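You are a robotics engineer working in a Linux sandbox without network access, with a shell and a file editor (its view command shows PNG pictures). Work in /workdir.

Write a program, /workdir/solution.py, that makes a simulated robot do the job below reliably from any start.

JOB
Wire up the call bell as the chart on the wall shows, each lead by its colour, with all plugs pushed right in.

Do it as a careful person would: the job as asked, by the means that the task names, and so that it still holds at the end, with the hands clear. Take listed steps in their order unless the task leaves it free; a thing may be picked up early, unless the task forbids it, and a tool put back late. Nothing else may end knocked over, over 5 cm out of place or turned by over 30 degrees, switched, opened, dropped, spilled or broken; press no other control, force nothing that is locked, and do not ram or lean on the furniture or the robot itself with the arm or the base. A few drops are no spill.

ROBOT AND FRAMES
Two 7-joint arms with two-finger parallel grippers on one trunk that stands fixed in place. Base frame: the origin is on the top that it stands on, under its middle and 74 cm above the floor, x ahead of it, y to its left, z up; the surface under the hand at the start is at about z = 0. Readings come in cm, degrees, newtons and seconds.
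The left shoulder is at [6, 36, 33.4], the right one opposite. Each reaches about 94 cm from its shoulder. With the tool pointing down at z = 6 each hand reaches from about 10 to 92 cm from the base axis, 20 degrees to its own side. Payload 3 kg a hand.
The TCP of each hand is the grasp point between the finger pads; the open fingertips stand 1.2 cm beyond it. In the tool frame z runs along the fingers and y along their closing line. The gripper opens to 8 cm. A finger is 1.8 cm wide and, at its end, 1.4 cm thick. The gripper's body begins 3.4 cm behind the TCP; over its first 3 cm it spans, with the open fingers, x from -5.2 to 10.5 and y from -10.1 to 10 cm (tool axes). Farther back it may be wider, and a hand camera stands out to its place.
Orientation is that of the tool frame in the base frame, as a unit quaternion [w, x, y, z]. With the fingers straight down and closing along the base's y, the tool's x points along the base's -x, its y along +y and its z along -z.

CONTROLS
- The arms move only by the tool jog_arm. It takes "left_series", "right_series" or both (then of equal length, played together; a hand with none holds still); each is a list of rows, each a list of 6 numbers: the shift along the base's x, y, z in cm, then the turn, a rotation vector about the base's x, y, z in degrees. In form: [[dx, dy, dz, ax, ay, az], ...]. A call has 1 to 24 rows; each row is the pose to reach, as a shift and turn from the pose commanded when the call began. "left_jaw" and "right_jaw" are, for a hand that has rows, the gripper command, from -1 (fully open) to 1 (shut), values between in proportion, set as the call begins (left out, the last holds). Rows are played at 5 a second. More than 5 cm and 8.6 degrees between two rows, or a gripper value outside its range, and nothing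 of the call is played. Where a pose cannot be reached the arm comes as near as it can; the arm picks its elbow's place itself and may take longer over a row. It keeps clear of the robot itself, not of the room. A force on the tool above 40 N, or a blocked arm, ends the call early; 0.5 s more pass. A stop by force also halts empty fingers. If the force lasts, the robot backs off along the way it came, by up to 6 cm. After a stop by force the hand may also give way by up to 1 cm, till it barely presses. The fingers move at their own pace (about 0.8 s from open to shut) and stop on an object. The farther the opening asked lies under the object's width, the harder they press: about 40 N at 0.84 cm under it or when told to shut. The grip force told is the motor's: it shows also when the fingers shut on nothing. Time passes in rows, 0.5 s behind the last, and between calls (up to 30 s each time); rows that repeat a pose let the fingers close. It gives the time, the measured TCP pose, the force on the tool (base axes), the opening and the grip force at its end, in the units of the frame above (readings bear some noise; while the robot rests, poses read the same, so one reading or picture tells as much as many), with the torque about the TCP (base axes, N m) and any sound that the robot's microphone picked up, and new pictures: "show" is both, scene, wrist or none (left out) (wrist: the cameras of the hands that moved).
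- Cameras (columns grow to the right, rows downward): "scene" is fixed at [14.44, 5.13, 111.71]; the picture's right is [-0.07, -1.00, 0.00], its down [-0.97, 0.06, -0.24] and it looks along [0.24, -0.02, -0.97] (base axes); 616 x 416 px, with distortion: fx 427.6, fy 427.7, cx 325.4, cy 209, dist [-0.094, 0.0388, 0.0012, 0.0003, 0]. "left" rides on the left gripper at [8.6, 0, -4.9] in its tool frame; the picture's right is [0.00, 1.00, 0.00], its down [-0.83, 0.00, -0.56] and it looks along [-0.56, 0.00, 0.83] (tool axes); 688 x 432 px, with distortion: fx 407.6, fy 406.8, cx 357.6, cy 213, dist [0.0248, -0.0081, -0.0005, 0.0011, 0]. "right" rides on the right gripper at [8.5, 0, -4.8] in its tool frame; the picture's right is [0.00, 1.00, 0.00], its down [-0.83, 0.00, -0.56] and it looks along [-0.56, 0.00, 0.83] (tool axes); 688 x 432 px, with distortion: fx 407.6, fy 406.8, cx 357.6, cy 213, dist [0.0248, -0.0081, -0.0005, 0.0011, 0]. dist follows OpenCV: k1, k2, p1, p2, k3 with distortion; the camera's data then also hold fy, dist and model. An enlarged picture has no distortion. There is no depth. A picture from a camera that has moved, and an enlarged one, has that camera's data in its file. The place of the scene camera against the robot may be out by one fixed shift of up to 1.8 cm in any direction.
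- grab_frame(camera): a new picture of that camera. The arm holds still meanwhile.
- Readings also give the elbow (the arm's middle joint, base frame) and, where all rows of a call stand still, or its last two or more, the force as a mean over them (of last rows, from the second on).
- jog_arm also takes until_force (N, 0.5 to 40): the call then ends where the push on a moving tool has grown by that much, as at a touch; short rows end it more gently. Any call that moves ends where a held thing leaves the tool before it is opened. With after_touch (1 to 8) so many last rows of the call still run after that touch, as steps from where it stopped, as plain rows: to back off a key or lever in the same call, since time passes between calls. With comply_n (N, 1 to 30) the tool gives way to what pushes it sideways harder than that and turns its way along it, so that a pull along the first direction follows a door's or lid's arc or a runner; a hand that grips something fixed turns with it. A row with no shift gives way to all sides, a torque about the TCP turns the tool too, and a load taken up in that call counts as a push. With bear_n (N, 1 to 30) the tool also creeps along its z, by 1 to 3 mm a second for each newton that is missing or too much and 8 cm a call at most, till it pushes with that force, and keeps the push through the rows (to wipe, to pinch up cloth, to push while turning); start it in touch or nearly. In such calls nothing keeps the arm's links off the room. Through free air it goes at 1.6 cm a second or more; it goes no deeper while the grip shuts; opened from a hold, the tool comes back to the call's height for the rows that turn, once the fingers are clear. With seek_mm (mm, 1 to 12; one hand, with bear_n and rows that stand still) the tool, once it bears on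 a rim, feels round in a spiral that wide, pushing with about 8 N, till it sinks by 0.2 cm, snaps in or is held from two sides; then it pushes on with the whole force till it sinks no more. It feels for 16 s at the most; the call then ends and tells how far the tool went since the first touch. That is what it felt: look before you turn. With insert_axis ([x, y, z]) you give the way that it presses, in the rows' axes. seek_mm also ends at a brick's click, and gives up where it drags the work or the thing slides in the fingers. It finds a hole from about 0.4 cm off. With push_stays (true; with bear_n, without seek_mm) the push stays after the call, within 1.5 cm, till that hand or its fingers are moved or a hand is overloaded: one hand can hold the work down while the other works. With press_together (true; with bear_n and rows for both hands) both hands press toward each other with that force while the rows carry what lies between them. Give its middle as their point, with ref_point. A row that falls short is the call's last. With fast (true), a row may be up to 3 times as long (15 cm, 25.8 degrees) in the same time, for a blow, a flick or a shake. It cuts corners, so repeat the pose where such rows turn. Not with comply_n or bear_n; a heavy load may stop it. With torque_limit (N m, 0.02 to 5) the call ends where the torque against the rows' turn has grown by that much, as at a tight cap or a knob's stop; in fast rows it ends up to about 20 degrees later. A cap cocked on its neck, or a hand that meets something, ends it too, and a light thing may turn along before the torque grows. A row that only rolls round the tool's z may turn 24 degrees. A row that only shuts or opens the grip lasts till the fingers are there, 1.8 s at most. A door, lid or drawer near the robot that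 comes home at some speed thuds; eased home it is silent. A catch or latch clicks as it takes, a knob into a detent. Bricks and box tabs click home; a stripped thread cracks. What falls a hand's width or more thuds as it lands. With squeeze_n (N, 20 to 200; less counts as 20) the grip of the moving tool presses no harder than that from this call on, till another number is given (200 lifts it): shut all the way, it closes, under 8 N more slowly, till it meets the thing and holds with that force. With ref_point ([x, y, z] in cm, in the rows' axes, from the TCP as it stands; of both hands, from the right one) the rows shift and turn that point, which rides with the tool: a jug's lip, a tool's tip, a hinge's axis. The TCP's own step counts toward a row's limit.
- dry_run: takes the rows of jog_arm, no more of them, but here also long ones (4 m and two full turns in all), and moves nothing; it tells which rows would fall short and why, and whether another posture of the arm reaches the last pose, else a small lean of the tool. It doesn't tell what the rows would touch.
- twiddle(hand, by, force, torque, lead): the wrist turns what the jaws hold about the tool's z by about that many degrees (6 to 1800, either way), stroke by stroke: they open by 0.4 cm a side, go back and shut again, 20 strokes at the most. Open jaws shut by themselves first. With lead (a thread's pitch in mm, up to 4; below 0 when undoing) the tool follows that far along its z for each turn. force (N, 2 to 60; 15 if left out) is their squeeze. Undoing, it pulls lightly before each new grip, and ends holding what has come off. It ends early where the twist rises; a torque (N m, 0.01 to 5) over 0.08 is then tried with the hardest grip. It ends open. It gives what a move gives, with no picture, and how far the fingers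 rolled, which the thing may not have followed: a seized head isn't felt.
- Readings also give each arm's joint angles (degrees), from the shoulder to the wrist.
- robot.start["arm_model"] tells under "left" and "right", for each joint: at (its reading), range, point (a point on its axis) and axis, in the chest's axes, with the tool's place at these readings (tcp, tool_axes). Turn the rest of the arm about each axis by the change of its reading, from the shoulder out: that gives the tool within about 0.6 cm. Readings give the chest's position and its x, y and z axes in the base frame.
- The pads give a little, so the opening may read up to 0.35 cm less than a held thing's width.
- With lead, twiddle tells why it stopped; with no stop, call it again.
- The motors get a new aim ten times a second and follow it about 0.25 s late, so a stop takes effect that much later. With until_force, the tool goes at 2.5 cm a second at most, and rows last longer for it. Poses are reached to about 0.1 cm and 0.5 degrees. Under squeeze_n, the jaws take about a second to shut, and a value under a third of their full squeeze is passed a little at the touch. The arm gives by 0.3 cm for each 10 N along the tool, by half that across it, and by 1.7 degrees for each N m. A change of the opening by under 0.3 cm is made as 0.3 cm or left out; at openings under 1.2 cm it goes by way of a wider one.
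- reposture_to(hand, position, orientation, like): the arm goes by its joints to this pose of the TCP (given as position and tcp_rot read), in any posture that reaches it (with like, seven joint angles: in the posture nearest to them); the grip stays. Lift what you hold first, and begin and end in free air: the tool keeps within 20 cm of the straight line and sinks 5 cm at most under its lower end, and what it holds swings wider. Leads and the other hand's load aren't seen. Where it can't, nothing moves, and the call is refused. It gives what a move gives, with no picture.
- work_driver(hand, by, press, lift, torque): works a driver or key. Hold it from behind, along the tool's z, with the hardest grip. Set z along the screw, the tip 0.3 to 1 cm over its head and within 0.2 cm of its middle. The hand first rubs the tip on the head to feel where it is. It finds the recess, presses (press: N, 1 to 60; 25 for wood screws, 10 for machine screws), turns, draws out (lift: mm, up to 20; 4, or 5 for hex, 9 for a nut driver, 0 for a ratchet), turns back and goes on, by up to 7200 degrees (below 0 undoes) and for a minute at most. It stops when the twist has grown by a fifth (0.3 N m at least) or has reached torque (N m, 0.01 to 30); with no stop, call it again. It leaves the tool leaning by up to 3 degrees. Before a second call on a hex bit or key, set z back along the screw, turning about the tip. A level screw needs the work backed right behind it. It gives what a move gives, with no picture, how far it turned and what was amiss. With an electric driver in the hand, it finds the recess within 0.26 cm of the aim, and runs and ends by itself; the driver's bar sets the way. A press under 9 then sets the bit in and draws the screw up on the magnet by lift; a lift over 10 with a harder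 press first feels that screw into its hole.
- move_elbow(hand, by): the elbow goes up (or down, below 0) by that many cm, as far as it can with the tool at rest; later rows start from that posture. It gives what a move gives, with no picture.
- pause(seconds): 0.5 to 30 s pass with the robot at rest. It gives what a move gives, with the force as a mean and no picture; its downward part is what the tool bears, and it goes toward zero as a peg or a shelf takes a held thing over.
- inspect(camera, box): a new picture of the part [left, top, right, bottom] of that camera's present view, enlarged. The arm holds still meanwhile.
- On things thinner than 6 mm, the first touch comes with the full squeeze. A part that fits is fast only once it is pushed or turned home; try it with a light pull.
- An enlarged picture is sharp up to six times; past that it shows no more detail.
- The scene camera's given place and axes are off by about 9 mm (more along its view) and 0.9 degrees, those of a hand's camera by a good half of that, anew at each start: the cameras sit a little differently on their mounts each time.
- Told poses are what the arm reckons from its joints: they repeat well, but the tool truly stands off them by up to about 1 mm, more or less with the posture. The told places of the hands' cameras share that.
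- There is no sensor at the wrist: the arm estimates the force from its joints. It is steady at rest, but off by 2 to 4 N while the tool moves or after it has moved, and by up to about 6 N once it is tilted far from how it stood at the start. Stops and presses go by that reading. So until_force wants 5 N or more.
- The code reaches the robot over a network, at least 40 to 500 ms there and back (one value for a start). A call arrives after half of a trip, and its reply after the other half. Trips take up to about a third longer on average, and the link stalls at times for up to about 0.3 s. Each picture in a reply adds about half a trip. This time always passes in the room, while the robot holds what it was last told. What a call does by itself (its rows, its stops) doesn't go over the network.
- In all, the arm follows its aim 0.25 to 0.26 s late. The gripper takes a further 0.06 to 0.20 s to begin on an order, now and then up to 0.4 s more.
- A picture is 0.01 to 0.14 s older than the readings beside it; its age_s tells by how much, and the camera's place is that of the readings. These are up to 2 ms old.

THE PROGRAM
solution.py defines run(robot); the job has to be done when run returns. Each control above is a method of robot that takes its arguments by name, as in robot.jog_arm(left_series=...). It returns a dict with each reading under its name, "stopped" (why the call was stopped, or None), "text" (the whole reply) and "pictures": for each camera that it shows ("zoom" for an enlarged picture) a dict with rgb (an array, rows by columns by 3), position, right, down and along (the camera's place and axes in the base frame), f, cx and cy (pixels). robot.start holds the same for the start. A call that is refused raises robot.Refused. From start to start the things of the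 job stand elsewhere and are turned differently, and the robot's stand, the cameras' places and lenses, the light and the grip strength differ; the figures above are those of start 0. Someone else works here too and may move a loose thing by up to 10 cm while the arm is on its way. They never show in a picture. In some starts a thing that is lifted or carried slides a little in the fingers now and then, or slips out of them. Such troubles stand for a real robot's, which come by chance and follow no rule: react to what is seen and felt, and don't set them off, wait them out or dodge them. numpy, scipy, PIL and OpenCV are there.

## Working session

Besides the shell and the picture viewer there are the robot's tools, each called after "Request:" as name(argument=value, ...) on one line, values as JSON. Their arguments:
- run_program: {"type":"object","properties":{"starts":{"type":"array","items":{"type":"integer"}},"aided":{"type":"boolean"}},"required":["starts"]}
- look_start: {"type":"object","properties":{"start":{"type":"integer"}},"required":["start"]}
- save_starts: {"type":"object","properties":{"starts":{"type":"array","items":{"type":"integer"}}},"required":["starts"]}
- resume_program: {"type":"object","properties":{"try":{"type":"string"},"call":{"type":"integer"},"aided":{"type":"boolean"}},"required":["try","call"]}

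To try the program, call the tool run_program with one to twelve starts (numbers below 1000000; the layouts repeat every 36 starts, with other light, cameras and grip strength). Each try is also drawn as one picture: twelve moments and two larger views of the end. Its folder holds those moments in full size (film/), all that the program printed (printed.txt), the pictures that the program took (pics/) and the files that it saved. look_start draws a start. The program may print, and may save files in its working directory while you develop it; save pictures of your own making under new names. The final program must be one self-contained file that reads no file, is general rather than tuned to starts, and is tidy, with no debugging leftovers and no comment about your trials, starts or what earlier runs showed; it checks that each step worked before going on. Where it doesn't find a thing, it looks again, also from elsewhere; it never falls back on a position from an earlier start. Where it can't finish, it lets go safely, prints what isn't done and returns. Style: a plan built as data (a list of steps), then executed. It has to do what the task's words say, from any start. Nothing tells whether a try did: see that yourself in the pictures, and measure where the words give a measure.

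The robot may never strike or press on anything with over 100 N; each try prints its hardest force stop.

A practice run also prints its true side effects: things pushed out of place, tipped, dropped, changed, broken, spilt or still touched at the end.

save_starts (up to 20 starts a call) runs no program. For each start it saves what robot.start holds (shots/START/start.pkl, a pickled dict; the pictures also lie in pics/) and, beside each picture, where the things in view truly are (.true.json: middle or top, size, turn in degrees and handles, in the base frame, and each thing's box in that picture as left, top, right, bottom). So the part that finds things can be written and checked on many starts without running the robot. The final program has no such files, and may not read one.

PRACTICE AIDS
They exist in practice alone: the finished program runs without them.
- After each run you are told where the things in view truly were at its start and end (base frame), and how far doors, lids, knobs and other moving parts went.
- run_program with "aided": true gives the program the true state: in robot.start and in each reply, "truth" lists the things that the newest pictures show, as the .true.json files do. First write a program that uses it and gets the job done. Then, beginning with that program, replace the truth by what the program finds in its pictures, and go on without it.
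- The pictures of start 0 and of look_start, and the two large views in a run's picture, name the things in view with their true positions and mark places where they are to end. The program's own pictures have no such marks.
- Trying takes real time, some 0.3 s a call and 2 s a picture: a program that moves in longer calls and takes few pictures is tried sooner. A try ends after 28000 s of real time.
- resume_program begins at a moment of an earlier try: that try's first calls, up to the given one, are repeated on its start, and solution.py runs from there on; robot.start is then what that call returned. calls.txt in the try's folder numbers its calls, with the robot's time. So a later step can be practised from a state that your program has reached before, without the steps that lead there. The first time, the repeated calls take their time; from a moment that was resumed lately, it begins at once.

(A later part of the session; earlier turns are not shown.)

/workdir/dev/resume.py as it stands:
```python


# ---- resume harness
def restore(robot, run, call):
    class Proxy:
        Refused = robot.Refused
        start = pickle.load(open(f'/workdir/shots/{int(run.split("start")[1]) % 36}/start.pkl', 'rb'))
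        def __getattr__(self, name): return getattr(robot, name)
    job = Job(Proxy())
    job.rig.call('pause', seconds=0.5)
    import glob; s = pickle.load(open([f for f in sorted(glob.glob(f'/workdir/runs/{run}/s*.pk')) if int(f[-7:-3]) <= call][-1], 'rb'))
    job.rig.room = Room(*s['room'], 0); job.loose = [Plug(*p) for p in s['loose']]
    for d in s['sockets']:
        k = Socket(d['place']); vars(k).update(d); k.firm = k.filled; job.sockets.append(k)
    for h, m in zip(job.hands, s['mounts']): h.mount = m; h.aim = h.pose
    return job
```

```bash
cd /workdir && cat src/00_head.py src/20_arm.py
```

```text
"""Wires up the call bell as the chart on the wall shows.

The hand cameras find the sockets, and match the words over them with the words on the chart. Then each plug is
measured from four sides, moved into the open if it lies among other cables, carried to its socket and pushed till
it snaps. Pictures from above confirm that all plugs are home. Lengths are in cm, angles in degrees, forces in N.
"""

from collections import Counter, namedtuple
from contextlib import suppress
from heapq import heappop, heappush
from itertools import chain, combinations, cycle, permutations, product

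import cv2
import numpy as np
from scipy.ndimage import map_coordinates
from scipy.optimize import least_squares
from scipy.spatial.distance import cdist
from scipy.spatial.transform import Rotation

UP = np.array([0.0, 0.0, 1.0])

# The hand, in its tool frame: its camera, and its bulk as balls (x, y, z, radius) and as boxes (two corners each).
CAMERA_PLACE = np.array([8.6, 0.0, -4.9])
CAMERA_AXIS = np.array([-0.5616, 0.0, 0.8274])
FINGERTIPS = np.array([0.0, 2.75, 9.2])  # in the camera's axes
HAND_BALLS = np.array([[0, y, -6.8, 3.4] for y in (-7.5, -2.5, 2.5, 7.5)]
                      + [[9.2, 0, -6.0, 1.8], [-4.0, 0, -6.2, 2.5], [0, 4.5, -0.5, 1.7], [0, -4.5, -0.5, 1.7]])
HAND_BOXES = np.array([[[-2.2, -10.2, -10.0], [2.2, 10.2, -3.4]], [[-5.2, -1.8, -8.0], [0.0, 1.8, -4.5]],
                       [[0.0, -2.3, -9.0], [9.6, 2.3, -4.7]]])

# The arms, and the mast between them as balls.
MAST = np.array([[1, 0, 6, 8], [-2, 0, 20, 5], [-5, 0, 32, 5], [-8, 0, 44, 5], [-11, 0, 56, 5], [-14, 0, 68, 6],
                 [-15, 0, 85, 13]])
LINK_BALLS = 10
ELBOW_UP, ELBOW_INWARD = np.array([0.0, -10.0, 0.0, 140.0, 0.0, 50.0, 0.0]), 88.0
ARM_GIVE = 0.025  # cm for each N
WAYPOINTS = [(34, 0, 32), (30, 16, 36), (30, -16, 36), (24, 0, 46), (42, 32, 40)]
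LEEWAY = np.array([10, 3, 3, 8, 8, 3, 3, 15])  # how far a jog may use up each of Hand.margins
RETREAT = np.array([0, 0, 0, 1, 1, 0, 0, 0])  # how fast a route has to win each of them back

# The booth, measured from the middle of the row of sockets.
WALL_BEHIND, WALL_LEFT, WALL_RIGHT, BOXES_TOP = 8.5, 50.0, -57.5, 14.6
BOARD_FRONT, BOARD_LEFT, BOARD_RIGHT, BOARD_TOP = -30.5, 35.5, -33.5, 0.6
RING_RADIUS, SOCKET_HEIGHT = 0.92, 5.1
WOOD = np.array([145.0, 100.0, 60.0])
CHART_INKS = {"black": (0.25, 0.25, 0.25), "red": (0.9, 0.2, 0.2), "green": (0.2, 0.65, 0.3), "blue": (0.2, 0.4, 0.95),
              "yellow": (1.0, 0.85, 0.2)}

# The leads. A plug is a pin, a round body and a boot; TETHER is how far a cable lets it lie from its other end.
PIN_LENGTH = {"black": 1.0, "red": 3.0, "green": 3.0, "blue": 3.0, "yellow": 3.0}
COLOURS = list(PIN_LENGTH)
BODY_LENGTH, BODY_RADIUS, BOOT_RADIUS = 3.0, 0.7, 0.45
CABLE_LENGTH, TETHER = 38.0, 31.0

# Where to look from.
SURVEY_VIEWS = [(14, 34, 0, 0), (16, 28, 35, 10), (8, 28, -30, 10), (2, 21, 0, 25), (20, 21, 0, 25)]  # y, distance, yaw, tilt
SCAN_VIEWS = [(15, 34, 0, 0), (-15, 34, 0, 0), (0, 44, 0, -16), (28, 36, 25, -8), (-28, 36, -25, -8), (10, 28, -30, 0),
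              (-10, 28, 30, 0)]  # y, distance, yaw, tilt
CHART_VIEWS = [(-3, 33, 40), (2, 33, 44), (-8, 33, 44), (-3, 30, 36), (-3, 38, 46)]  # y, z, distance
SIDE_VIEWS = [(110, 0), (135, 0), (90, 0), (65, 0), (42, 10), (42, 0), (28, 5), (15, 10), (5, 15)]  # yaw, tilt

# Holding and pushing. The holds are given from the plug's shoulder.
PLUG_OPENING, CABLE_OPENING, THIN = 2.3, 1.5, 0.08
PUSH_TILT, BODY_HOLD, BOOT_HOLD = 24.0, np.array([-2.7, 0.0, 0.87]), np.array([-4.5, 0.0, 0.47])
GUARD, FULL_PUSH, LAST_PUSH = 8.0, 38.0, 15.0
HOME_GAP = 0.3
CABLE_GRIPS = [(0, 1.5), (28, 2.3), (-28, 2.3), (52, 3.9), (-52, 3.9), (68, 6.4), (-68, 6.4)]  # skew, opening
LIFTS = (14.0, 17.5, 21.0)
SHAKES = [(2.4, 0, 3), (4.0, -35, 3), (4.0, 35, 3), (4.0, -35, 0), (4.0, 35, 0), (2.4, 0, -3)]  # opening, twist, ahead

# Choosing among grips and moves.
FREE, TIGHT = 3.0, 8.0  # crowding of a grip
CROSSING, VAIN, TUG = 10.0, 6.0, 27.0  # costs of crossing a lead's ends, of repeating a grip, of a mere tug
TRACED = 20  # how much of a cable is followed

# How long to go on: moves for a plug, tries for a step, the crowding allowed in each round, and seconds in all.
MOVES, TRIES, ROUNDS, PATIENCE = 9, 3, (TIGHT, 2 * TIGHT, 4 * TIGHT, 8 * TIGHT), 4500.0


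# ---------------------------------------------------------------- arm model

class Linkage:
    """Kinematics of one arm, and a cover of balls for clearance checks."""

    def __init__(self, start, side):
        model = start["arm_model"][side]
        chest, frame = np.array(start["chest position"]), np.array(start["chest axes"]).T
        self.at, self.range = np.array(model["at"], float), np.array(model["range"], float)
        self.points = np.array(model["point"]) @ frame.T + chest
        self.axes = unit(np.array(model["axis"]) @ frame.T)
        self.tcp = frame @ model["tcp"] + chest
        self.tool = Rotation.from_matrix(frame @ np.array(model["tool_axes"]).T).as_matrix()

    def chain(self, q):
        turns = rotmat(self.axes * (q - self.at)[:, None])
        R, t, points, axes = np.eye(3), np.zeros(3), np.zeros((7, 3)), np.zeros((7, 3))
        for i in range(7):
            points[i], axes[i] = R @ self.points[i] + t, R @ self.axes[i]
            R = R @ turns[i]
            t = points[i] - R @ self.points[i]
        return Pose(R @ self.tcp + t, R @ self.tool), points, axes

    def jacobian(self, q):
        pose, points, axes = self.chain(q)
        return pose, np.vstack([np.cross(axes, pose.p - points).T / 100, axes.T])

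    def converge(self, q, goal, rounds=3):
        """Least joint motion to a near pose, as the arm's own controller moves. None if it is out of reach."""
        for _ in range(rounds + 1):
            pose, J = self.jacobian(q)
            error = np.r_[(goal.p - pose.p) / 100, np.radians(rotvec(goal.R @ pose.R.T))]
            if np.abs(error).max() < 4e-4:
                return q
            step = np.degrees(J.T @ np.linalg.solve(J @ J.T + 1e-5 * np.eye(6), error))
            q = q + step * min(1.0, 20 / np.abs(step).max())
        return None

    def follow(self, q, poses):
        """Postures that jogging straight through poses passes. None if it leaves the reach."""
        track, here = [q], self.chain(q)[0]
        for goal in poses:
            shift, angle = here.gap(goal)
            count = int(max(shift / 2.5, angle / 6)) + 1
            for i in range(1, count + 1):
                q = self.converge(q, here.towards(goal, i / count))
                if q is None:
                    return None
                track.append(q)
            here = goal
        return track

    def postures(self, goal):
        """Postures that reach goal, from a sweep of the elbow to either side."""
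        q = ELBOW_UP.copy()
        side = np.sign(self.points[0, 1])
        q[0] = -side * heading(goal.p - self.points[0])
        here = self.chain(q)[0]
        q[6] += side * (heading(goal.R[:, 0]) - heading(here.R[:, 0]))
        q[6] = (q[6] - self.range[6].mean() + 180) % 360 + self.range[6].mean() - 180
        track = self.follow(q, [goal])
        if track is None:
            return []
        found = [track[-1]]
        for sign in (1, -1):
            q, way = track[-1], sign * np.array([1.0, 0, -1, 0, 0, 0, 0])
            for _ in range(22):
                null = np.linalg.svd(self.jacobian(q)[1])[2][-1]
                way = null * np.sign(null @ way)
                q = self.converge(q + 12 * way, goal)
                if q is None:
                    break
                found.append(q)
        return [q for q in found if self.slack(q) > 0]

    def slack(self, q):
        return min((q - self.range[:, 0]).min(), (self.range[:, 1] - q).min())

    def balls(self, q):
        """Rows of x, y, z, radius: the links first, the hand last."""
        pose, points, axes = self.chain(q)
        shoulder, upper, elbow, wrist = points[1:5]
        lower = wrist - axes[4] * ((wrist - elbow) @ axes[4])
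        links = [(shoulder, 9), (0.5 * (shoulder + upper), 7.5), (upper, 7), (elbow + 6 * axes[3], 7),
                 (elbow - 6 * axes[3], 7), (lower, 7), (0.7 * lower + 0.3 * wrist, 7.5),
                 (0.35 * lower + 0.65 * wrist, 10), (wrist + 6 * axes[5], 7), (wrist - 6 * axes[5], 7),
                 (pose.p - 24 * pose.R[:, 2], 5.5), (pose.p - 15 * pose.R[:, 2], 7)]
        hand = np.c_[HAND_BALLS[:, :3] @ pose.R.T + pose.p, HAND_BALLS[:, 3]]
        return np.vstack([[np.r_[centre, radius] for centre, radius in links], hand])


class Room:
    """The booth, placed by its sockets: origin under the middle of their row, x into the wall.

    Until it is measured it is taken to stand square before the robot, with its side walls nearer by doubt.
    """

    def __init__(self, origin=(50.0, 4.0, 0.0), yaw=0.0, doubt=3.0):
        self.origin, self.yaw, self.R, self.doubt = np.array(origin, float), yaw, turn("z", yaw), doubt
        self.inward, self.left = self.R[:, 0], self.R[:, 1]

    def local(self, points):
        return (np.asarray(points, float) - self.origin) @ self.R

    def world(self, points):
        return np.asarray(points, float) @ self.R.T + self.origin

    def inset(self, points):
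        """How far points lie inside the edges of the board; below 0 they are over the bare bench."""
        x, y, _ = self.local(points).T
        return np.min([x - BOARD_FRONT, BOARD_LEFT - y, y - BOARD_RIGHT], axis=0)

    def ground(self, points, margin=0.0):
        return self.origin[2] + BOARD_TOP * (self.inset(points) > -margin)

    def clearances(self, balls):
        """Least distances of the balls from each wall, the bench, the row of boxes and the robot's mast."""
        x, y, z = self.local(balls[:, :3]).T
        boxes = np.hypot(np.maximum(-x, 0), np.maximum(z - BOXES_TOP, 0))
        mast = np.linalg.norm(balls[:, None, :3] - MAST[:, :3], axis=2) - MAST[:, 3]
        gaps = [WALL_BEHIND - x, WALL_LEFT - self.doubt - y, y - WALL_RIGHT - self.doubt, z, boxes, mast.min(1)]
        return (np.array(gaps) - balls[:, 3]).min(1)


def separation(a, b):
    return (np.linalg.norm(a[:, None, :3] - b[None, :, :3], axis=2) - a[:, None, 3] - b[None, :, 3]).min()


def calmness(track):
    """Low where a joint whirls between two postures, as near a singular wrist; the arm is hard to foresee there."""
    return max(1.0, 40 - 1.5 * np.abs(np.diff(track, axis=0)).max(initial=0))
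```

```bash
cd /workdir && cat src/40_hand.py
```

```text
# ---------------------------------------------------------------- hands

class Setback(Exception):
    """A step did not work; it may work when tried afresh."""


class Blocked(Setback):
    """A step cannot work as things lie now."""


class Hand:
    def __init__(self, rig, side):
        self.rig, self.side, self.sign = rig, side, 1 if side == "left" else -1
        self.arm = Linkage(rig.robot.start, side)
        self.mount = np.zeros(6)
        self.rest = min(self.arm.postures(Pose([28, 35 * self.sign, 60], attitude())), key=lambda q: abs(q[0]) + abs(q[2]))
        self.waypoints = [q for x, y, z in WAYPOINTS for q in self.arm.postures(Pose([x, y * self.sign, z], attitude()))[::3]]
        self.trail = []
        self.aim = self.pose

    @property
    def other(self):
        return self.rig.hands["right" if self.side == "left" else "left"]

    def reading(self, name):
        return np.array(self.rig.state[f"{self.side}_{name}"], float)

    @property
    def pose(self):
        return Pose(self.reading("position"), Rotation.from_quat(np.roll(self.reading("tcp_rot"), -1)).as_matrix())

    @property
    def joints(self):
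        return self.reading("joint angles")

    def look(self):
        return View(self.rig.call("grab_frame", camera=self.side)["pictures"][self.side], self.mount)

    def can_jog(self, *poses):
        """Whether the arm keeps off its limits, the other arm and the room on a straight way through poses."""
        track, beside = self.arm.follow(self.joints, poses), self.other.joints
        least = np.minimum(-LEEWAY, self.margins([self.joints], beside, low=True) - 2)
        return track is not None and (self.margins(track, beside, low=True) > least).all()

    def jog(self, *poses, step=3.0, opening=None, settle=2, **options):
        """Straight moves through poses. Returns the reply of the last call."""
        if poses and not self.can_jog(*poses):
            raise Setback(f"the {self.side} arm has no room for its next move")
        rows, here = [], self.aim
        for goal in poses:
            shift, angle = here.gap(goal)
            count = int(max(shift / step, angle / 6)) + 1
            rows += [here.towards(goal, i / count) for i in range(1, count + 1)]
            here = goal
        rows += [here] * settle
        if opening is not None:
            options[f"{self.side}_jaw"] = float(np.clip(1 - opening / 4, -1, 1))
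        for first in range(0, len(rows), 24):
            part = rows[first:first + 24]
            series = [[*map(float, row.p - self.aim.p), *map(float, rotvec(row.R @ self.aim.R.T))] for row in part]
            reply = self.rig.call("jog_arm", **{f"{self.side}_series": series}, **options)
            self.aim = self.pose if reply["stopped"] or {"bear_n", "comply_n"} & set(options) else part[-1]
            if reply["stopped"]:
                break
        return reply

    def move(self, *poses, **options):
        """A jog that has to arrive."""
        for _ in range(2):
            reply = self.jog(*poses, **options)
            shift, angle = self.pose.gap(poses[-1])
            if reply["stopped"] or shift > 2.5 or angle > 6 or np.linalg.norm(self.reading("force")) > 12:
                break
            if shift < 0.3 and angle < 1.5:
                return
            self.aim, poses = self.pose, poses[-1:]
        raise Setback(f"the {self.side} hand did not get to its place ({reply['stopped'] or 'out of reach'})")

    def relax(self):
        """Takes back as much as the arm has given under the force on the tool."""
        self.jog(self.aim.shifted(ARM_GIVE * self.reading("force")))
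        self.aim = self.pose

    def set_jaws(self, opening):
        return self.jog(opening=opening, settle=3)

    def holds(self, least):
        """Whether the fingers are shut on something at least that thick, and no thicker than a plug."""
        return least < self.reading("opening") < 2 * BODY_RADIUS + 0.25

    def margins(self, track, beside, low=False):
        """How far a run of postures keeps off the joint limits, the other arm in posture beside, and the room."""
        others, margins = self.other.arm.balls(beside), []
        for q in track:
            balls = self.arm.balls(q)
            gaps = np.r_[separation(balls, others) - 2, self.rig.room.clearances(balls[:LINK_BALLS] if low else balls)]
            margins.append(np.r_[self.arm.slack(q) - 3, 6 * gaps])
        return np.min(margins, axis=0)

    def room_for(self, track, low=False):
        """How comfortable a run of postures is while the other arm rests: above 0 it is safe."""
        return self.margins(track, self.other.rest, low).min()

    def best_posture(self, first, then=(), low=False):
        """A comfortable posture at first, for jogging on through then: its comfort and itself, or None."""
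        def merit(comfort, q):
            return min(comfort, 20) - 0.03 * np.abs(q - self.joints).max() - 0.05 * abs(q[0] - ELBOW_INWARD)

        best = (-np.inf, -np.inf, None)
        starts = [(self.room_for([q], low), q) for q in self.arm.postures(first)]
        for comfort, q in sorted(starts, key=lambda start: -merit(*start)):
            if comfort > 0 and merit(comfort, q) > best[0]:
                track = self.arm.follow(q, then)
                comfort = min(self.room_for(track, low), calmness(track)) if track else -np.inf
                if comfort > 0 and merit(comfort, q) > best[0]:
                    best = (merit(comfort, q), comfort, q)
        return best[1:]

    def route(self, q):
        """The shortest safe run of postures that ends at q, or None. An arm that starts too near something only draws away."""
        now, beside = self.joints, self.other.joints
        floor = np.minimum(0.0, self.margins([self.rest], self.other.rest) - 2)

        def safe(start, end):
            least = -np.inf
            for posture in np.linspace(start, end, int(np.abs(end - start).max() / 4) + 2):
                margins = self.margins([posture], beside)
                if (margins < least).any():
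                    return False
                least = np.minimum(floor, np.maximum(least + RETREAT, margins - 2))
            return True

        if safe(now, q):
            return [q]
        vias = self.arm.postures(self.pose)[::2] + self.waypoints + self.trail[-6:]
        nodes = [now, q] + [via for via in vias if (self.margins([via], beside) > floor).all()]
        lengths = cdist(nodes, nodes) + 40
        queue, reached = [(0.0, 0.0, (0, 0))], set()
        while queue:
            _, length, path = heappop(queue)
            if path[-1] not in reached and (path[-1] == 0 or safe(nodes[path[-2]], nodes[path[-1]])):
                if path[-1] == 1:
                    return [nodes[i] for i in path[2:]]
                reached.add(path[-1])
                for i, step in enumerate(lengths[path[-1]]):
                    heappush(queue, (length + step + lengths[i, 1], length + step, path + (i,)))
        return None

    def travel(self, q):
        """Through free air to the posture q, by the joints."""
        route = self.route(q)
        if route is None:
            raise Setback(f"the {self.side} arm has no free way")
        for posture in route:
            pose = self.arm.chain(posture)[0]
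            quat = np.roll(Rotation.from_matrix(pose.R).as_quat(), 1)
            self.trail.append(self.joints)
            reply = self.rig.call("reposture_to", hand=self.side, position=pose.p.tolist(),
                                  orientation=quat.tolist(), like=posture.tolist())
            self.aim = self.pose if reply["stopped"] else pose
            if reply["stopped"]:
                raise Setback(f"the {self.side} arm was stopped ({reply['stopped']})")

    def swing(self, goal, q=None, opening=8.0):
        """Through free air to goal, with the other arm out of the way."""
        if q is None:
            q = self.best_posture(goal)[1]
        if q is None:
            raise Setback(f"the {self.side} arm has no posture for {np.round(goal.p)}")
        self.other.park()
        self.travel(q)
        self.move(goal, opening=opening)

    def park(self):
        if np.abs(self.joints - self.rest).max() > 10:
            self.travel(self.rest)


class Rig:
    """The robot with its latest readings; snapped is set whenever a plug is heard to snap in."""

    def __init__(self, robot):
        self.robot, self.state, self.room, self.snapped = robot, robot.start, Room(), False
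        self.hands = {side: Hand(self, side) for side in ("left", "right")}

    def call(self, name, **arguments):
        try:
            reply = getattr(self.robot, name)(**arguments)
        except self.robot.Refused as why:
            raise Setback(f"{name} was refused: {why}")
        if "left_position" in reply:
            self.state = reply
        self.snapped |= "snap" in reply["text"]
        return reply
```

```bash
cd /workdir && for r in 020 023 026; do echo "== $r"; cat runs/${r}_*/log.txt | grep -o "DEV [0-9]*" | awk '{v=$2; b=(v<5)?"<5":(v<10)?"<10":(v<20)?"<20":(v<40)?"<40":">=40"; c[b]++} END{for(k in c) print k, c[k]}' | sort; done; grep -E "DEV ([1-9][0-9]+)" runs/02[036]_*/log.txt | cut -c1-200 | head -40; sed -n 386,392p runs/026_start55/calls.txt | cut -c1-400; cat dev/rec.py
```

```text
== 020
<10 178
<20 114
<40 10
<5 1803
== 023
<10 187
<20 112
<40 9
<5 1702
== 026
<10 177
<20 90
<40 11
<5 1708
>=40 1
runs/020_start101/log.txt:#270 t=737.5 reposture_to right 0 {} -> p=[31.94, 4.67, 18.74] F=[-1.5, 1.4, -0.6] o=7.97 g=0.1 q=[79, 2, -21, 140, 1, 38, -54] DEV 13 
runs/020_start101/log.txt:#295 t=811.9 reposture_to right 0 {} -> p=[32.28, 1.27, 18.72] F=[-0.8, 3.3, -1.2] o=8.0 g=0.0 q=[78, -2, -23, 145, -1, 37, -55] DEV 11 
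runs/020_start101/log.txt:#425 t=1219.5 reposture_to right 0 {} -> p=[30.36, -3.8, 12.46] F=[0.2, 1.4, 1.2] o=8.0 g=0.1 q=[100, 1, -47, 156, 1, 24, -21] DEV 13 
runs/020_start15/log.txt:#45 t=75.3 reposture_to left 0 {} -> p=[24.96, -12.53, 23.22] F=[0.0, -0.2, -0.4] o=8.0 g=0.1 q=[72, 3, -3, 131, 0, 46, 69] DEV 14 
runs/020_start15/log.txt:#105 t=223.6 reposture_to left 0 {} -> p=[25.02, -12.57, 23.27] F=[0.1, 0.2, -0.9] o=8.0 g=0.0 q=[73, 3, -5, 131, 0, 46, 68] DEV 12 
runs/020_start15/log.txt:#190 t=434.7 reposture_to left 0 {} -> p=[25.05, -12.56, 23.23] F=[0.3, 0.8, -0.7] o=2.38 g=0.1 q=[71, 3, -3, 131, 0, 46, 69] DEV 14 
runs/020_start15/log.txt:#244 t=585.0 reposture_to right 0 {} -> p=[34.01, 1.09, 19.42] F=[1.3, -0.5, 0.6] o=8.0 g=0.0 q=[66, 1, -15, 139, 9, 45, 44] DEV 21 
runs/020_start15/log.txt:#247 t=590.9 reposture_to right 0 {} -> p=[40.88, -5.09, 18.71] F=[-2.3, -1.0, 0.5] o=8.0 g=0.0 q=[58, 0, -17, 143, 0, 38, -68] DEV 26 
runs/020_start15/log.txt:#355 t=957.8 reposture_to left 0 {} -> p=[24.95, -12.59, 23.16] F=[0.0, 0.4, -0.5] o=2.42 g=0.0 q=[71, 3, -2, 131, 0, 46, 68] DEV 15 
runs/020_start15/log.txt:#483 t=1302.6 reposture_to left 0 {} -> p=[25.01, -12.6, 23.22] F=[1.0, -0.4, -1.0] o=2.38 g=0.1 q=[71, 3, -2, 130, 0, 46, 69] DEV 15 
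runs/020_start15/log.txt:#635 t=1710.2 reposture_to left 0 {} -> p=[25.02, -12.62, 23.25] F=[0.4, -0.5, -0.1] o=8.0 g=0.0 q=[75, 3, -6, 131, 1, 46, 68] DEV 11 
runs/020_start15/log.txt:#641 t=1721.7 reposture_to right 0 {} -> p=[40.38, -5.2, 19.49] F=[-0.1, -1.9, 1.2] o=7.96 g=0.1 q=[75, 0, -34, 139, 7, 47, 35] DEV 10 
runs/020_start15/log.txt:#644 t=1727.4 reposture_to right 0 {} -> p=[47.26, -11.38, 18.73] F=[-0.7, 0.8, -1.4] o=7.96 g=0.0 q=[80, 3, -49, 140, 3, 38, -82] DEV 10 
runs/020_start15/log.txt:#682 t=1847.3 reposture_to right 0 {} -> p=[46.75, -11.86, 18.75] F=[-2.2, -1.2, 1.0] o=8.0 g=0.0 q=[72, 1, -41, 142, 1, 38, -80] DEV 18 
runs/020_start15/log.txt:#751 t=2046.9 reposture_to right 0 {} -> p=[35.81, -4.66, 12.72] F=[-0.7, -0.8, 0.1] o=8.0 g=0.0 q=[55, 3, -9, 153, -29, 19, 79] DEV 14 
runs/020_start15/log.txt:#780 t=2123.0 reposture_to left 0 {} -> p=[25.02, -12.55, 23.25] F=[1.2, 0.4, -0.2] o=8.0 g=0.1 q=[72, 3, -3, 131, 0, 46, 68] DEV 14 
runs/020_start15/log.txt:#795 t=2160.8 reposture_to right 0 {} -> p=[35.79, -4.44, 12.98] F=[-1.4, -0.1, -0.1] o=8.0 g=0.1 q=[55, 3, -10, 154, -29, 17, 73] DEV 14 
runs/020_start15/log.txt:#839 t=2269.9 reposture_to right 0 {} -> p=[46.4, -12.92, 18.73] F=[-0.4, -1.4, -0.1] o=8.0 g=0.1 q=[72, -1, -42, 143, 0, 37, -80] DEV 17 
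runs/020_start15/log.txt:#885 t=2389.5 reposture_to left 0 {} -> p=[25.0, -12.58, 23.19] F=[1.0, 0.6, -0.2] o=8.0 g=0.1 q=[71, 3, -3, 131, 1, 46, 68] DEV 14 
runs/020_start16/log.txt:#45 t=66.9 reposture_to left 0 {} -> p=[25.12, -12.53, 23.21] F=[2.0, 0.5, 1.4] o=8.0 g=0.1 q=[70, 3, -2, 131, 0, 46, 69] DEV 15 
runs/020_start16/log.txt:#107 t=209.1 reposture_to left 0 {} -> p=[25.06, -12.55, 23.14] F=[0.8, 0.9, 1.2] o=8.0 g=0.1 q=[72, 3, -4, 131, 0, 46, 68] DEV 13 
runs/020_start16/log.txt:#173 t=364.0 reposture_to left 0 {} -> p=[25.04, -12.51, 23.18] F=[1.1, 1.4, 2.2] o=2.36 g=0.1 q=[71, 3, -2, 131, 0, 46, 68] DEV 15 
runs/020_start16/log.txt:#227 t=497.4 reposture_to right 0 {} -> p=[38.03, -3.4, 18.72] F=[-1.4, -0.7, -0.5] o=8.0 g=0.0 q=[68, -2, -22, 145, -2, 37, -63] DEV 20 
runs/020_start16/log.txt:#260 t=578.6 reposture_to left 0 {} -> p=[25.13, -12.5, 23.14] F=[-0.7, -0.2, 0.0] o=2.36 g=0.1 q=[72, 3, -4, 131, 0, 46, 68] DEV 13 
runs/020_start16/log.txt:#320 t=728.6 reposture_to left 0 {} -> p=[25.05, -12.51, 23.19] F=[0.9, -0.5, 0.4] o=7.97 g=0.0 q=[72, 3, -3, 131, 0, 46, 69] DEV 14 
runs/020_start18/log.txt:#45 t=85.5 reposture_to left 0 {} -> p=[25.01, -12.52, 23.26] F=[-0.3, 0.1, 0.3] o=7.99 g=0.1 q=[73, 3, -5, 131, 1, 46, 68] DEV 12 
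runs/020_start18/log.txt:#107 t=259.1 reposture_to left 0 {} -> p=[25.05, -12.57, 23.25] F=[0.0, 0.3, 0.3] o=7.99 g=0.0 q=[73, 3, -5, 131, 0, 46, 68] DEV 12 
runs/020_start18/log.txt:#115 t=277.2 reposture_to right 0 {} -> p=[33.39, 4.23, 18.78] F=[0.1, 1.7, -0.1] o=7.99 g=0.1 q=[80, 3, -24, 139, 2, 38, -56] DEV 10 
runs/020_start18/log.txt:#134 t=334.1 reposture_to right 0 {} -> p=[34.25, 0.96, 18.75] F=[-0.8, -0.9, 1.3] o=7.96 g=0.1 q=[74, 0, -22, 143, 0, 37, -57] DEV 12 
runs/020_start18/log.txt:#142 t=356.7 reposture_to left 0 {} -> p=[31.14, 2.52, 12.58] F=[0.9, -0.9, 0.9] o=7.99 g=0.1 q=[75, 2, -22, 153, 3, 25, -5] DEV 12 
runs/020_start18/log.txt:#152 t=388.7 reposture_to left 0 {} -> p=[29.62, -4.98, 20.97] F=[-0.1, -0.7, -0.4] o=2.41 g=0.0 q=[64, -2, -4, 141, 0, 41, 22] DEV 12 
runs/020_start18/log.txt:#214 t=570.0 reposture_to left 0 {} -> p=[24.98, -12.6, 23.28] F=[0.7, -0.5, 0.7] o=2.37 g=0.1 q=[71, 3, -2, 131, 0, 46, 68] DEV 14 
runs/020_start18/log.txt:#278 t=753.3 reposture_to left 0 {} -> p=[38.93, 3.51, 18.78] F=[-0.1, 0.0, 0.1] o=7.96 g=0.1 q=[68, -1, -23, 144, -1, 37, -64] DEV 19 
runs/020_start18/log.txt:#281 t=759.9 reposture_to left 0 {} -> p=[36.34, -0.54, 12.32] F=[0.1, -0.4, 1.8] o=7.96 g=0.0 q=[70, 11, -17, 156, 7, -10, 4] DEV 10 
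runs/020_start18/log.txt:#304 t=826.4 reposture_to left 0 {} -> p=[24.98, -12.56, 23.26] F=[0.0, 0.5, 0.8] o=2.37 g=0.0 q=[71, 3, -2, 131, 0, 47, 69] DEV 15 
runs/020_start18/log.txt:#366 t=1008.5 reposture_to left 0 {} -> p=[24.98, -12.6, 23.2] F=[0.4, 0.1, 1.3] o=2.37 g=0.1 q=[71, 3, -3, 131, 0, 46, 68] DEV 14 
runs/020_start22/log.txt:#45 t=67.3 reposture_to left 0 {} -> p=[25.02, -12.57, 23.2] F=[-0.5, 0.0, 1.4] o=7.99 g=0.0 q=[73, 3, -4, 131, 0, 46, 68] DEV 13 
runs/020_start22/log.txt:#130 t=272.8 reposture_to left 0 {} -> p=[25.0, -12.57, 23.16] F=[2.7, -1.4, 2.3] o=2.37 g=0.1 q=[72, 3, -4, 131, 1, 46, 68] DEV 13 
runs/020_start22/log.txt:#133 t=277.1 reposture_to left 0 {} -> p=[33.66, -0.88, 19.47] F=[-2.0, -3.6, 2.5] o=7.96 g=0.0 q=[62, 0, -10, 140, 9, 45, 45] DEV 26 
runs/020_start22/log.txt:#139 t=291.0 reposture_to left 0 {} -> p=[40.45, 5.28, 18.72] F=[1.0, -3.5, 1.5] o=7.96 g=0.1 q=[61, -1, -19, 144, -1, 37, -68] DEV 23 
386 1118.4 s jog_arm
387 1121.2 s jog_arm
388 1125.1 s reposture_to
389 1128.2 s reposture_to
390 1130.8 s reposture_to
391 1132.9 s reposture_to
392 1136.4 s reposture_to


# ---- development recorder
import pickle, os, sys, time, traceback
PATIENCE = 2700.0
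_N = [0]
_LOG = open('log.txt', 'a', buffering=1)
def note(*a): print(*a, file=_LOG)
_call = Rig.call
def _logged(self, name, **k):
    r = _call(self, name, **k)
    _N[0] += 1
    h = k.get('hand') or k.get('camera') or ('left' if 'left_series' in k else 'right')
    if h not in ('left', 'right'): h = 'left'
    if name not in ('grab_frame', 'inspect'):
        ex = {a: b for a, b in k.items() if not a.endswith('series') and a not in ('hand', 'position', 'orientation', 'like')}
        note(f"#{_N[0]} t={r.get('time')} {name} {h} {len(k.get(h + '_series', []))} {ex} -> p={r.get(h + '_position')} F={r.get(h + '_force')} o={r.get(h + '_opening')} g={r.get(h + '_grip_force')} q={np.round(r.get(h + '_joint angles', [0])).astype(int).tolist()}",
              ('DEV %.0f' % np.abs(np.array(k['like']) - r[h + '_joint angles']).max()) if 'like' in k else '', (r.get('stopped') or '')[:110])
        extra = [l for l in r['text'].split('\n') if not l.startswith(('time', 'left_', 'right_', 'chest', 'head', 'stops so far')) and 'joints allow' not in l]
        extra = [l for l in extra if not l.startswith(('stopped in', 'hardest press'))]
        if extra: note('     ', extra)
    for c, p in (r.get('pictures') or {}).items():
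        f = sys._getframe(1); tags = []
        while f and len(tags) < 5:
            tags.append(f.f_code.co_name); f = f.f_back
        tag = [t for t in tags if t not in ('look', 'glance', '<listcomp>', '<genexpr>')][0]
        q = dict(p); q['png'] = cv2.imencode('.png', p['rgb'])[1]; del q['rgb']
        q['state'] = {a: b for a, b in r.items() if a != 'pictures'}; q['side'] = h
        q['mount'] = self.hands[h].mount.copy(); q['room'] = (self.room.origin, self.room.yaw)
        pickle.dump(q, open(f'v{_N[0]:04d}_{h[0]}_{tag}.pkl', 'wb'))
        note(f"#{_N[0]} picture {h} {tag}")
        if tag in ('peek', 'take'):
            hp = self.hands[h].pose
            T = [t for t in r.get('truth', []) if 'plug' in t['name']]
            if T:
                t = min(T, key=lambda t: np.linalg.norm(t['centre'] - hp.p - (4 * hp.R[:, 2] if tag == 'take' else 0)))
                M = hp.R @ attitude(0, PUSH_TILT).T
                note('   truth', t['name'], t['centre'], t['yaw'] + 90, t['tilt'], 'INHAND' if tag == 'peek' else '', np.round((t['centre'] - hp.p) @ M + BODY_HOLD + [4 - t['size'][2] / 2, 0, 0], 2) if tag == 'peek' else '')
    return r
Rig.call = _logged
def keep(job, spots):
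    P = lambda p: (p.colour, p.shoulder, p.axis)
    pickle.dump(dict(nb=len(spots[0].scene.boards), plug=P(spots[0].plug), clutter=spots[0].clutter.astype(np.float16), cable=spots[0].cable,
                     spots=[(P(s.plug), job.sockets.index(s.socket)) for s in spots], found=[P(p) for p in spots[0].scene.plugs],
                     sockets=[vars(s) for s in job.sockets], loose=[P(p) for p in job.loose], room=(job.room.origin, job.room.yaw),
                     mounts=[h.mount for h in job.hands]), open(f's{_N[0]:04d}.pk', 'wb'))
def peek(hand):
    hand.look()
def finale(job):
    print('done', sum(s.done for s in job.sockets), 'calls', _N[0], 'cpu', round(time.process_time()))
```

```bash
cd /workdir && cat runs/026_start55/printed.txt | tail -20 | cut -c1-300; grep -l leant runs/*/log.txt; cat mk.sh mkres.sh; ls tmp | head -150 | tr '\n' ' '
```

```text
could not wire the blue lead: the right arm was stopped (stopped (right hand): the arm was blocked; the commanded pose is now the measured one)
done 10 calls 469 cpu 241
runs/010_start8/log.txt
runs/016_start28/log.txt
runs/022_start15/log.txt
runs/026_start55/log.txt
#!/bin/bash
cd /workdir
if [ "$1" = final ]; then cat src/*.py | grep -vE '^\s*(note_ =|(note|keep|peek|finale)\()' > solution.py
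else cat src/*.py dev/rec.py > solution.py; fi
python3 -c "import ast;ast.parse(open('solution.py').read())"; wc -l solution.py
#!/bin/bash
# usage: mkres.sh run call colour [rest]
cd /workdir; ./mk.sh >/dev/null; cat dev/resume.py >> solution.py
cat >> solution.py <<EOT
PATIENCE = 9000.0
def run(robot):
    job = restore(robot, '$1', $2); job.lead = '$3'
    attempt(job, Step("wire the {job.lead} lead", Job.wire))
    for step in build_plan()[2:${4:-2}] + build_plan()[-2:]:
        if step.wanted(job):
            attempt(job, step)
    finale(job)
EOT
bv.py c1.py cal0.pkl cal19.pkl cal25.pkl cal29.pkl cal30.pkl cal4.pkl cal6.pkl cal9.pkl cm.py cr.py cv.py d1.py dt.py dt2.py en.py f fake.py fk2.py fl.py he0.npy hid.py ih.py k1.py k2.py k3.py k4.py k5.py k6.py ld.py lean.py lg.sh lib.py ln.py ln2.py lo.py m.png m1.png m2.png mont.py mv.py nh.py o1 o2 ov.sh p1.py p2.py p3.py p4.py peeks.pkl pf.py pk.py push.sh rp.py rt.py s1.py s2.py s3.py s4.py sa.py sb.sh ser.py sheet.py sheet0.png sheet1.png sheet2.png sheet3.png sl.sh sol_013.py src_010 src_011 src_013 src_017 src_020 src_023 src_026 sv.py t1.py t2.py t3.py t4.py t5.py t6.py t7.py t8.py t9.py tops.sh tr.py vm.py why.py wl.py xs.py 
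```

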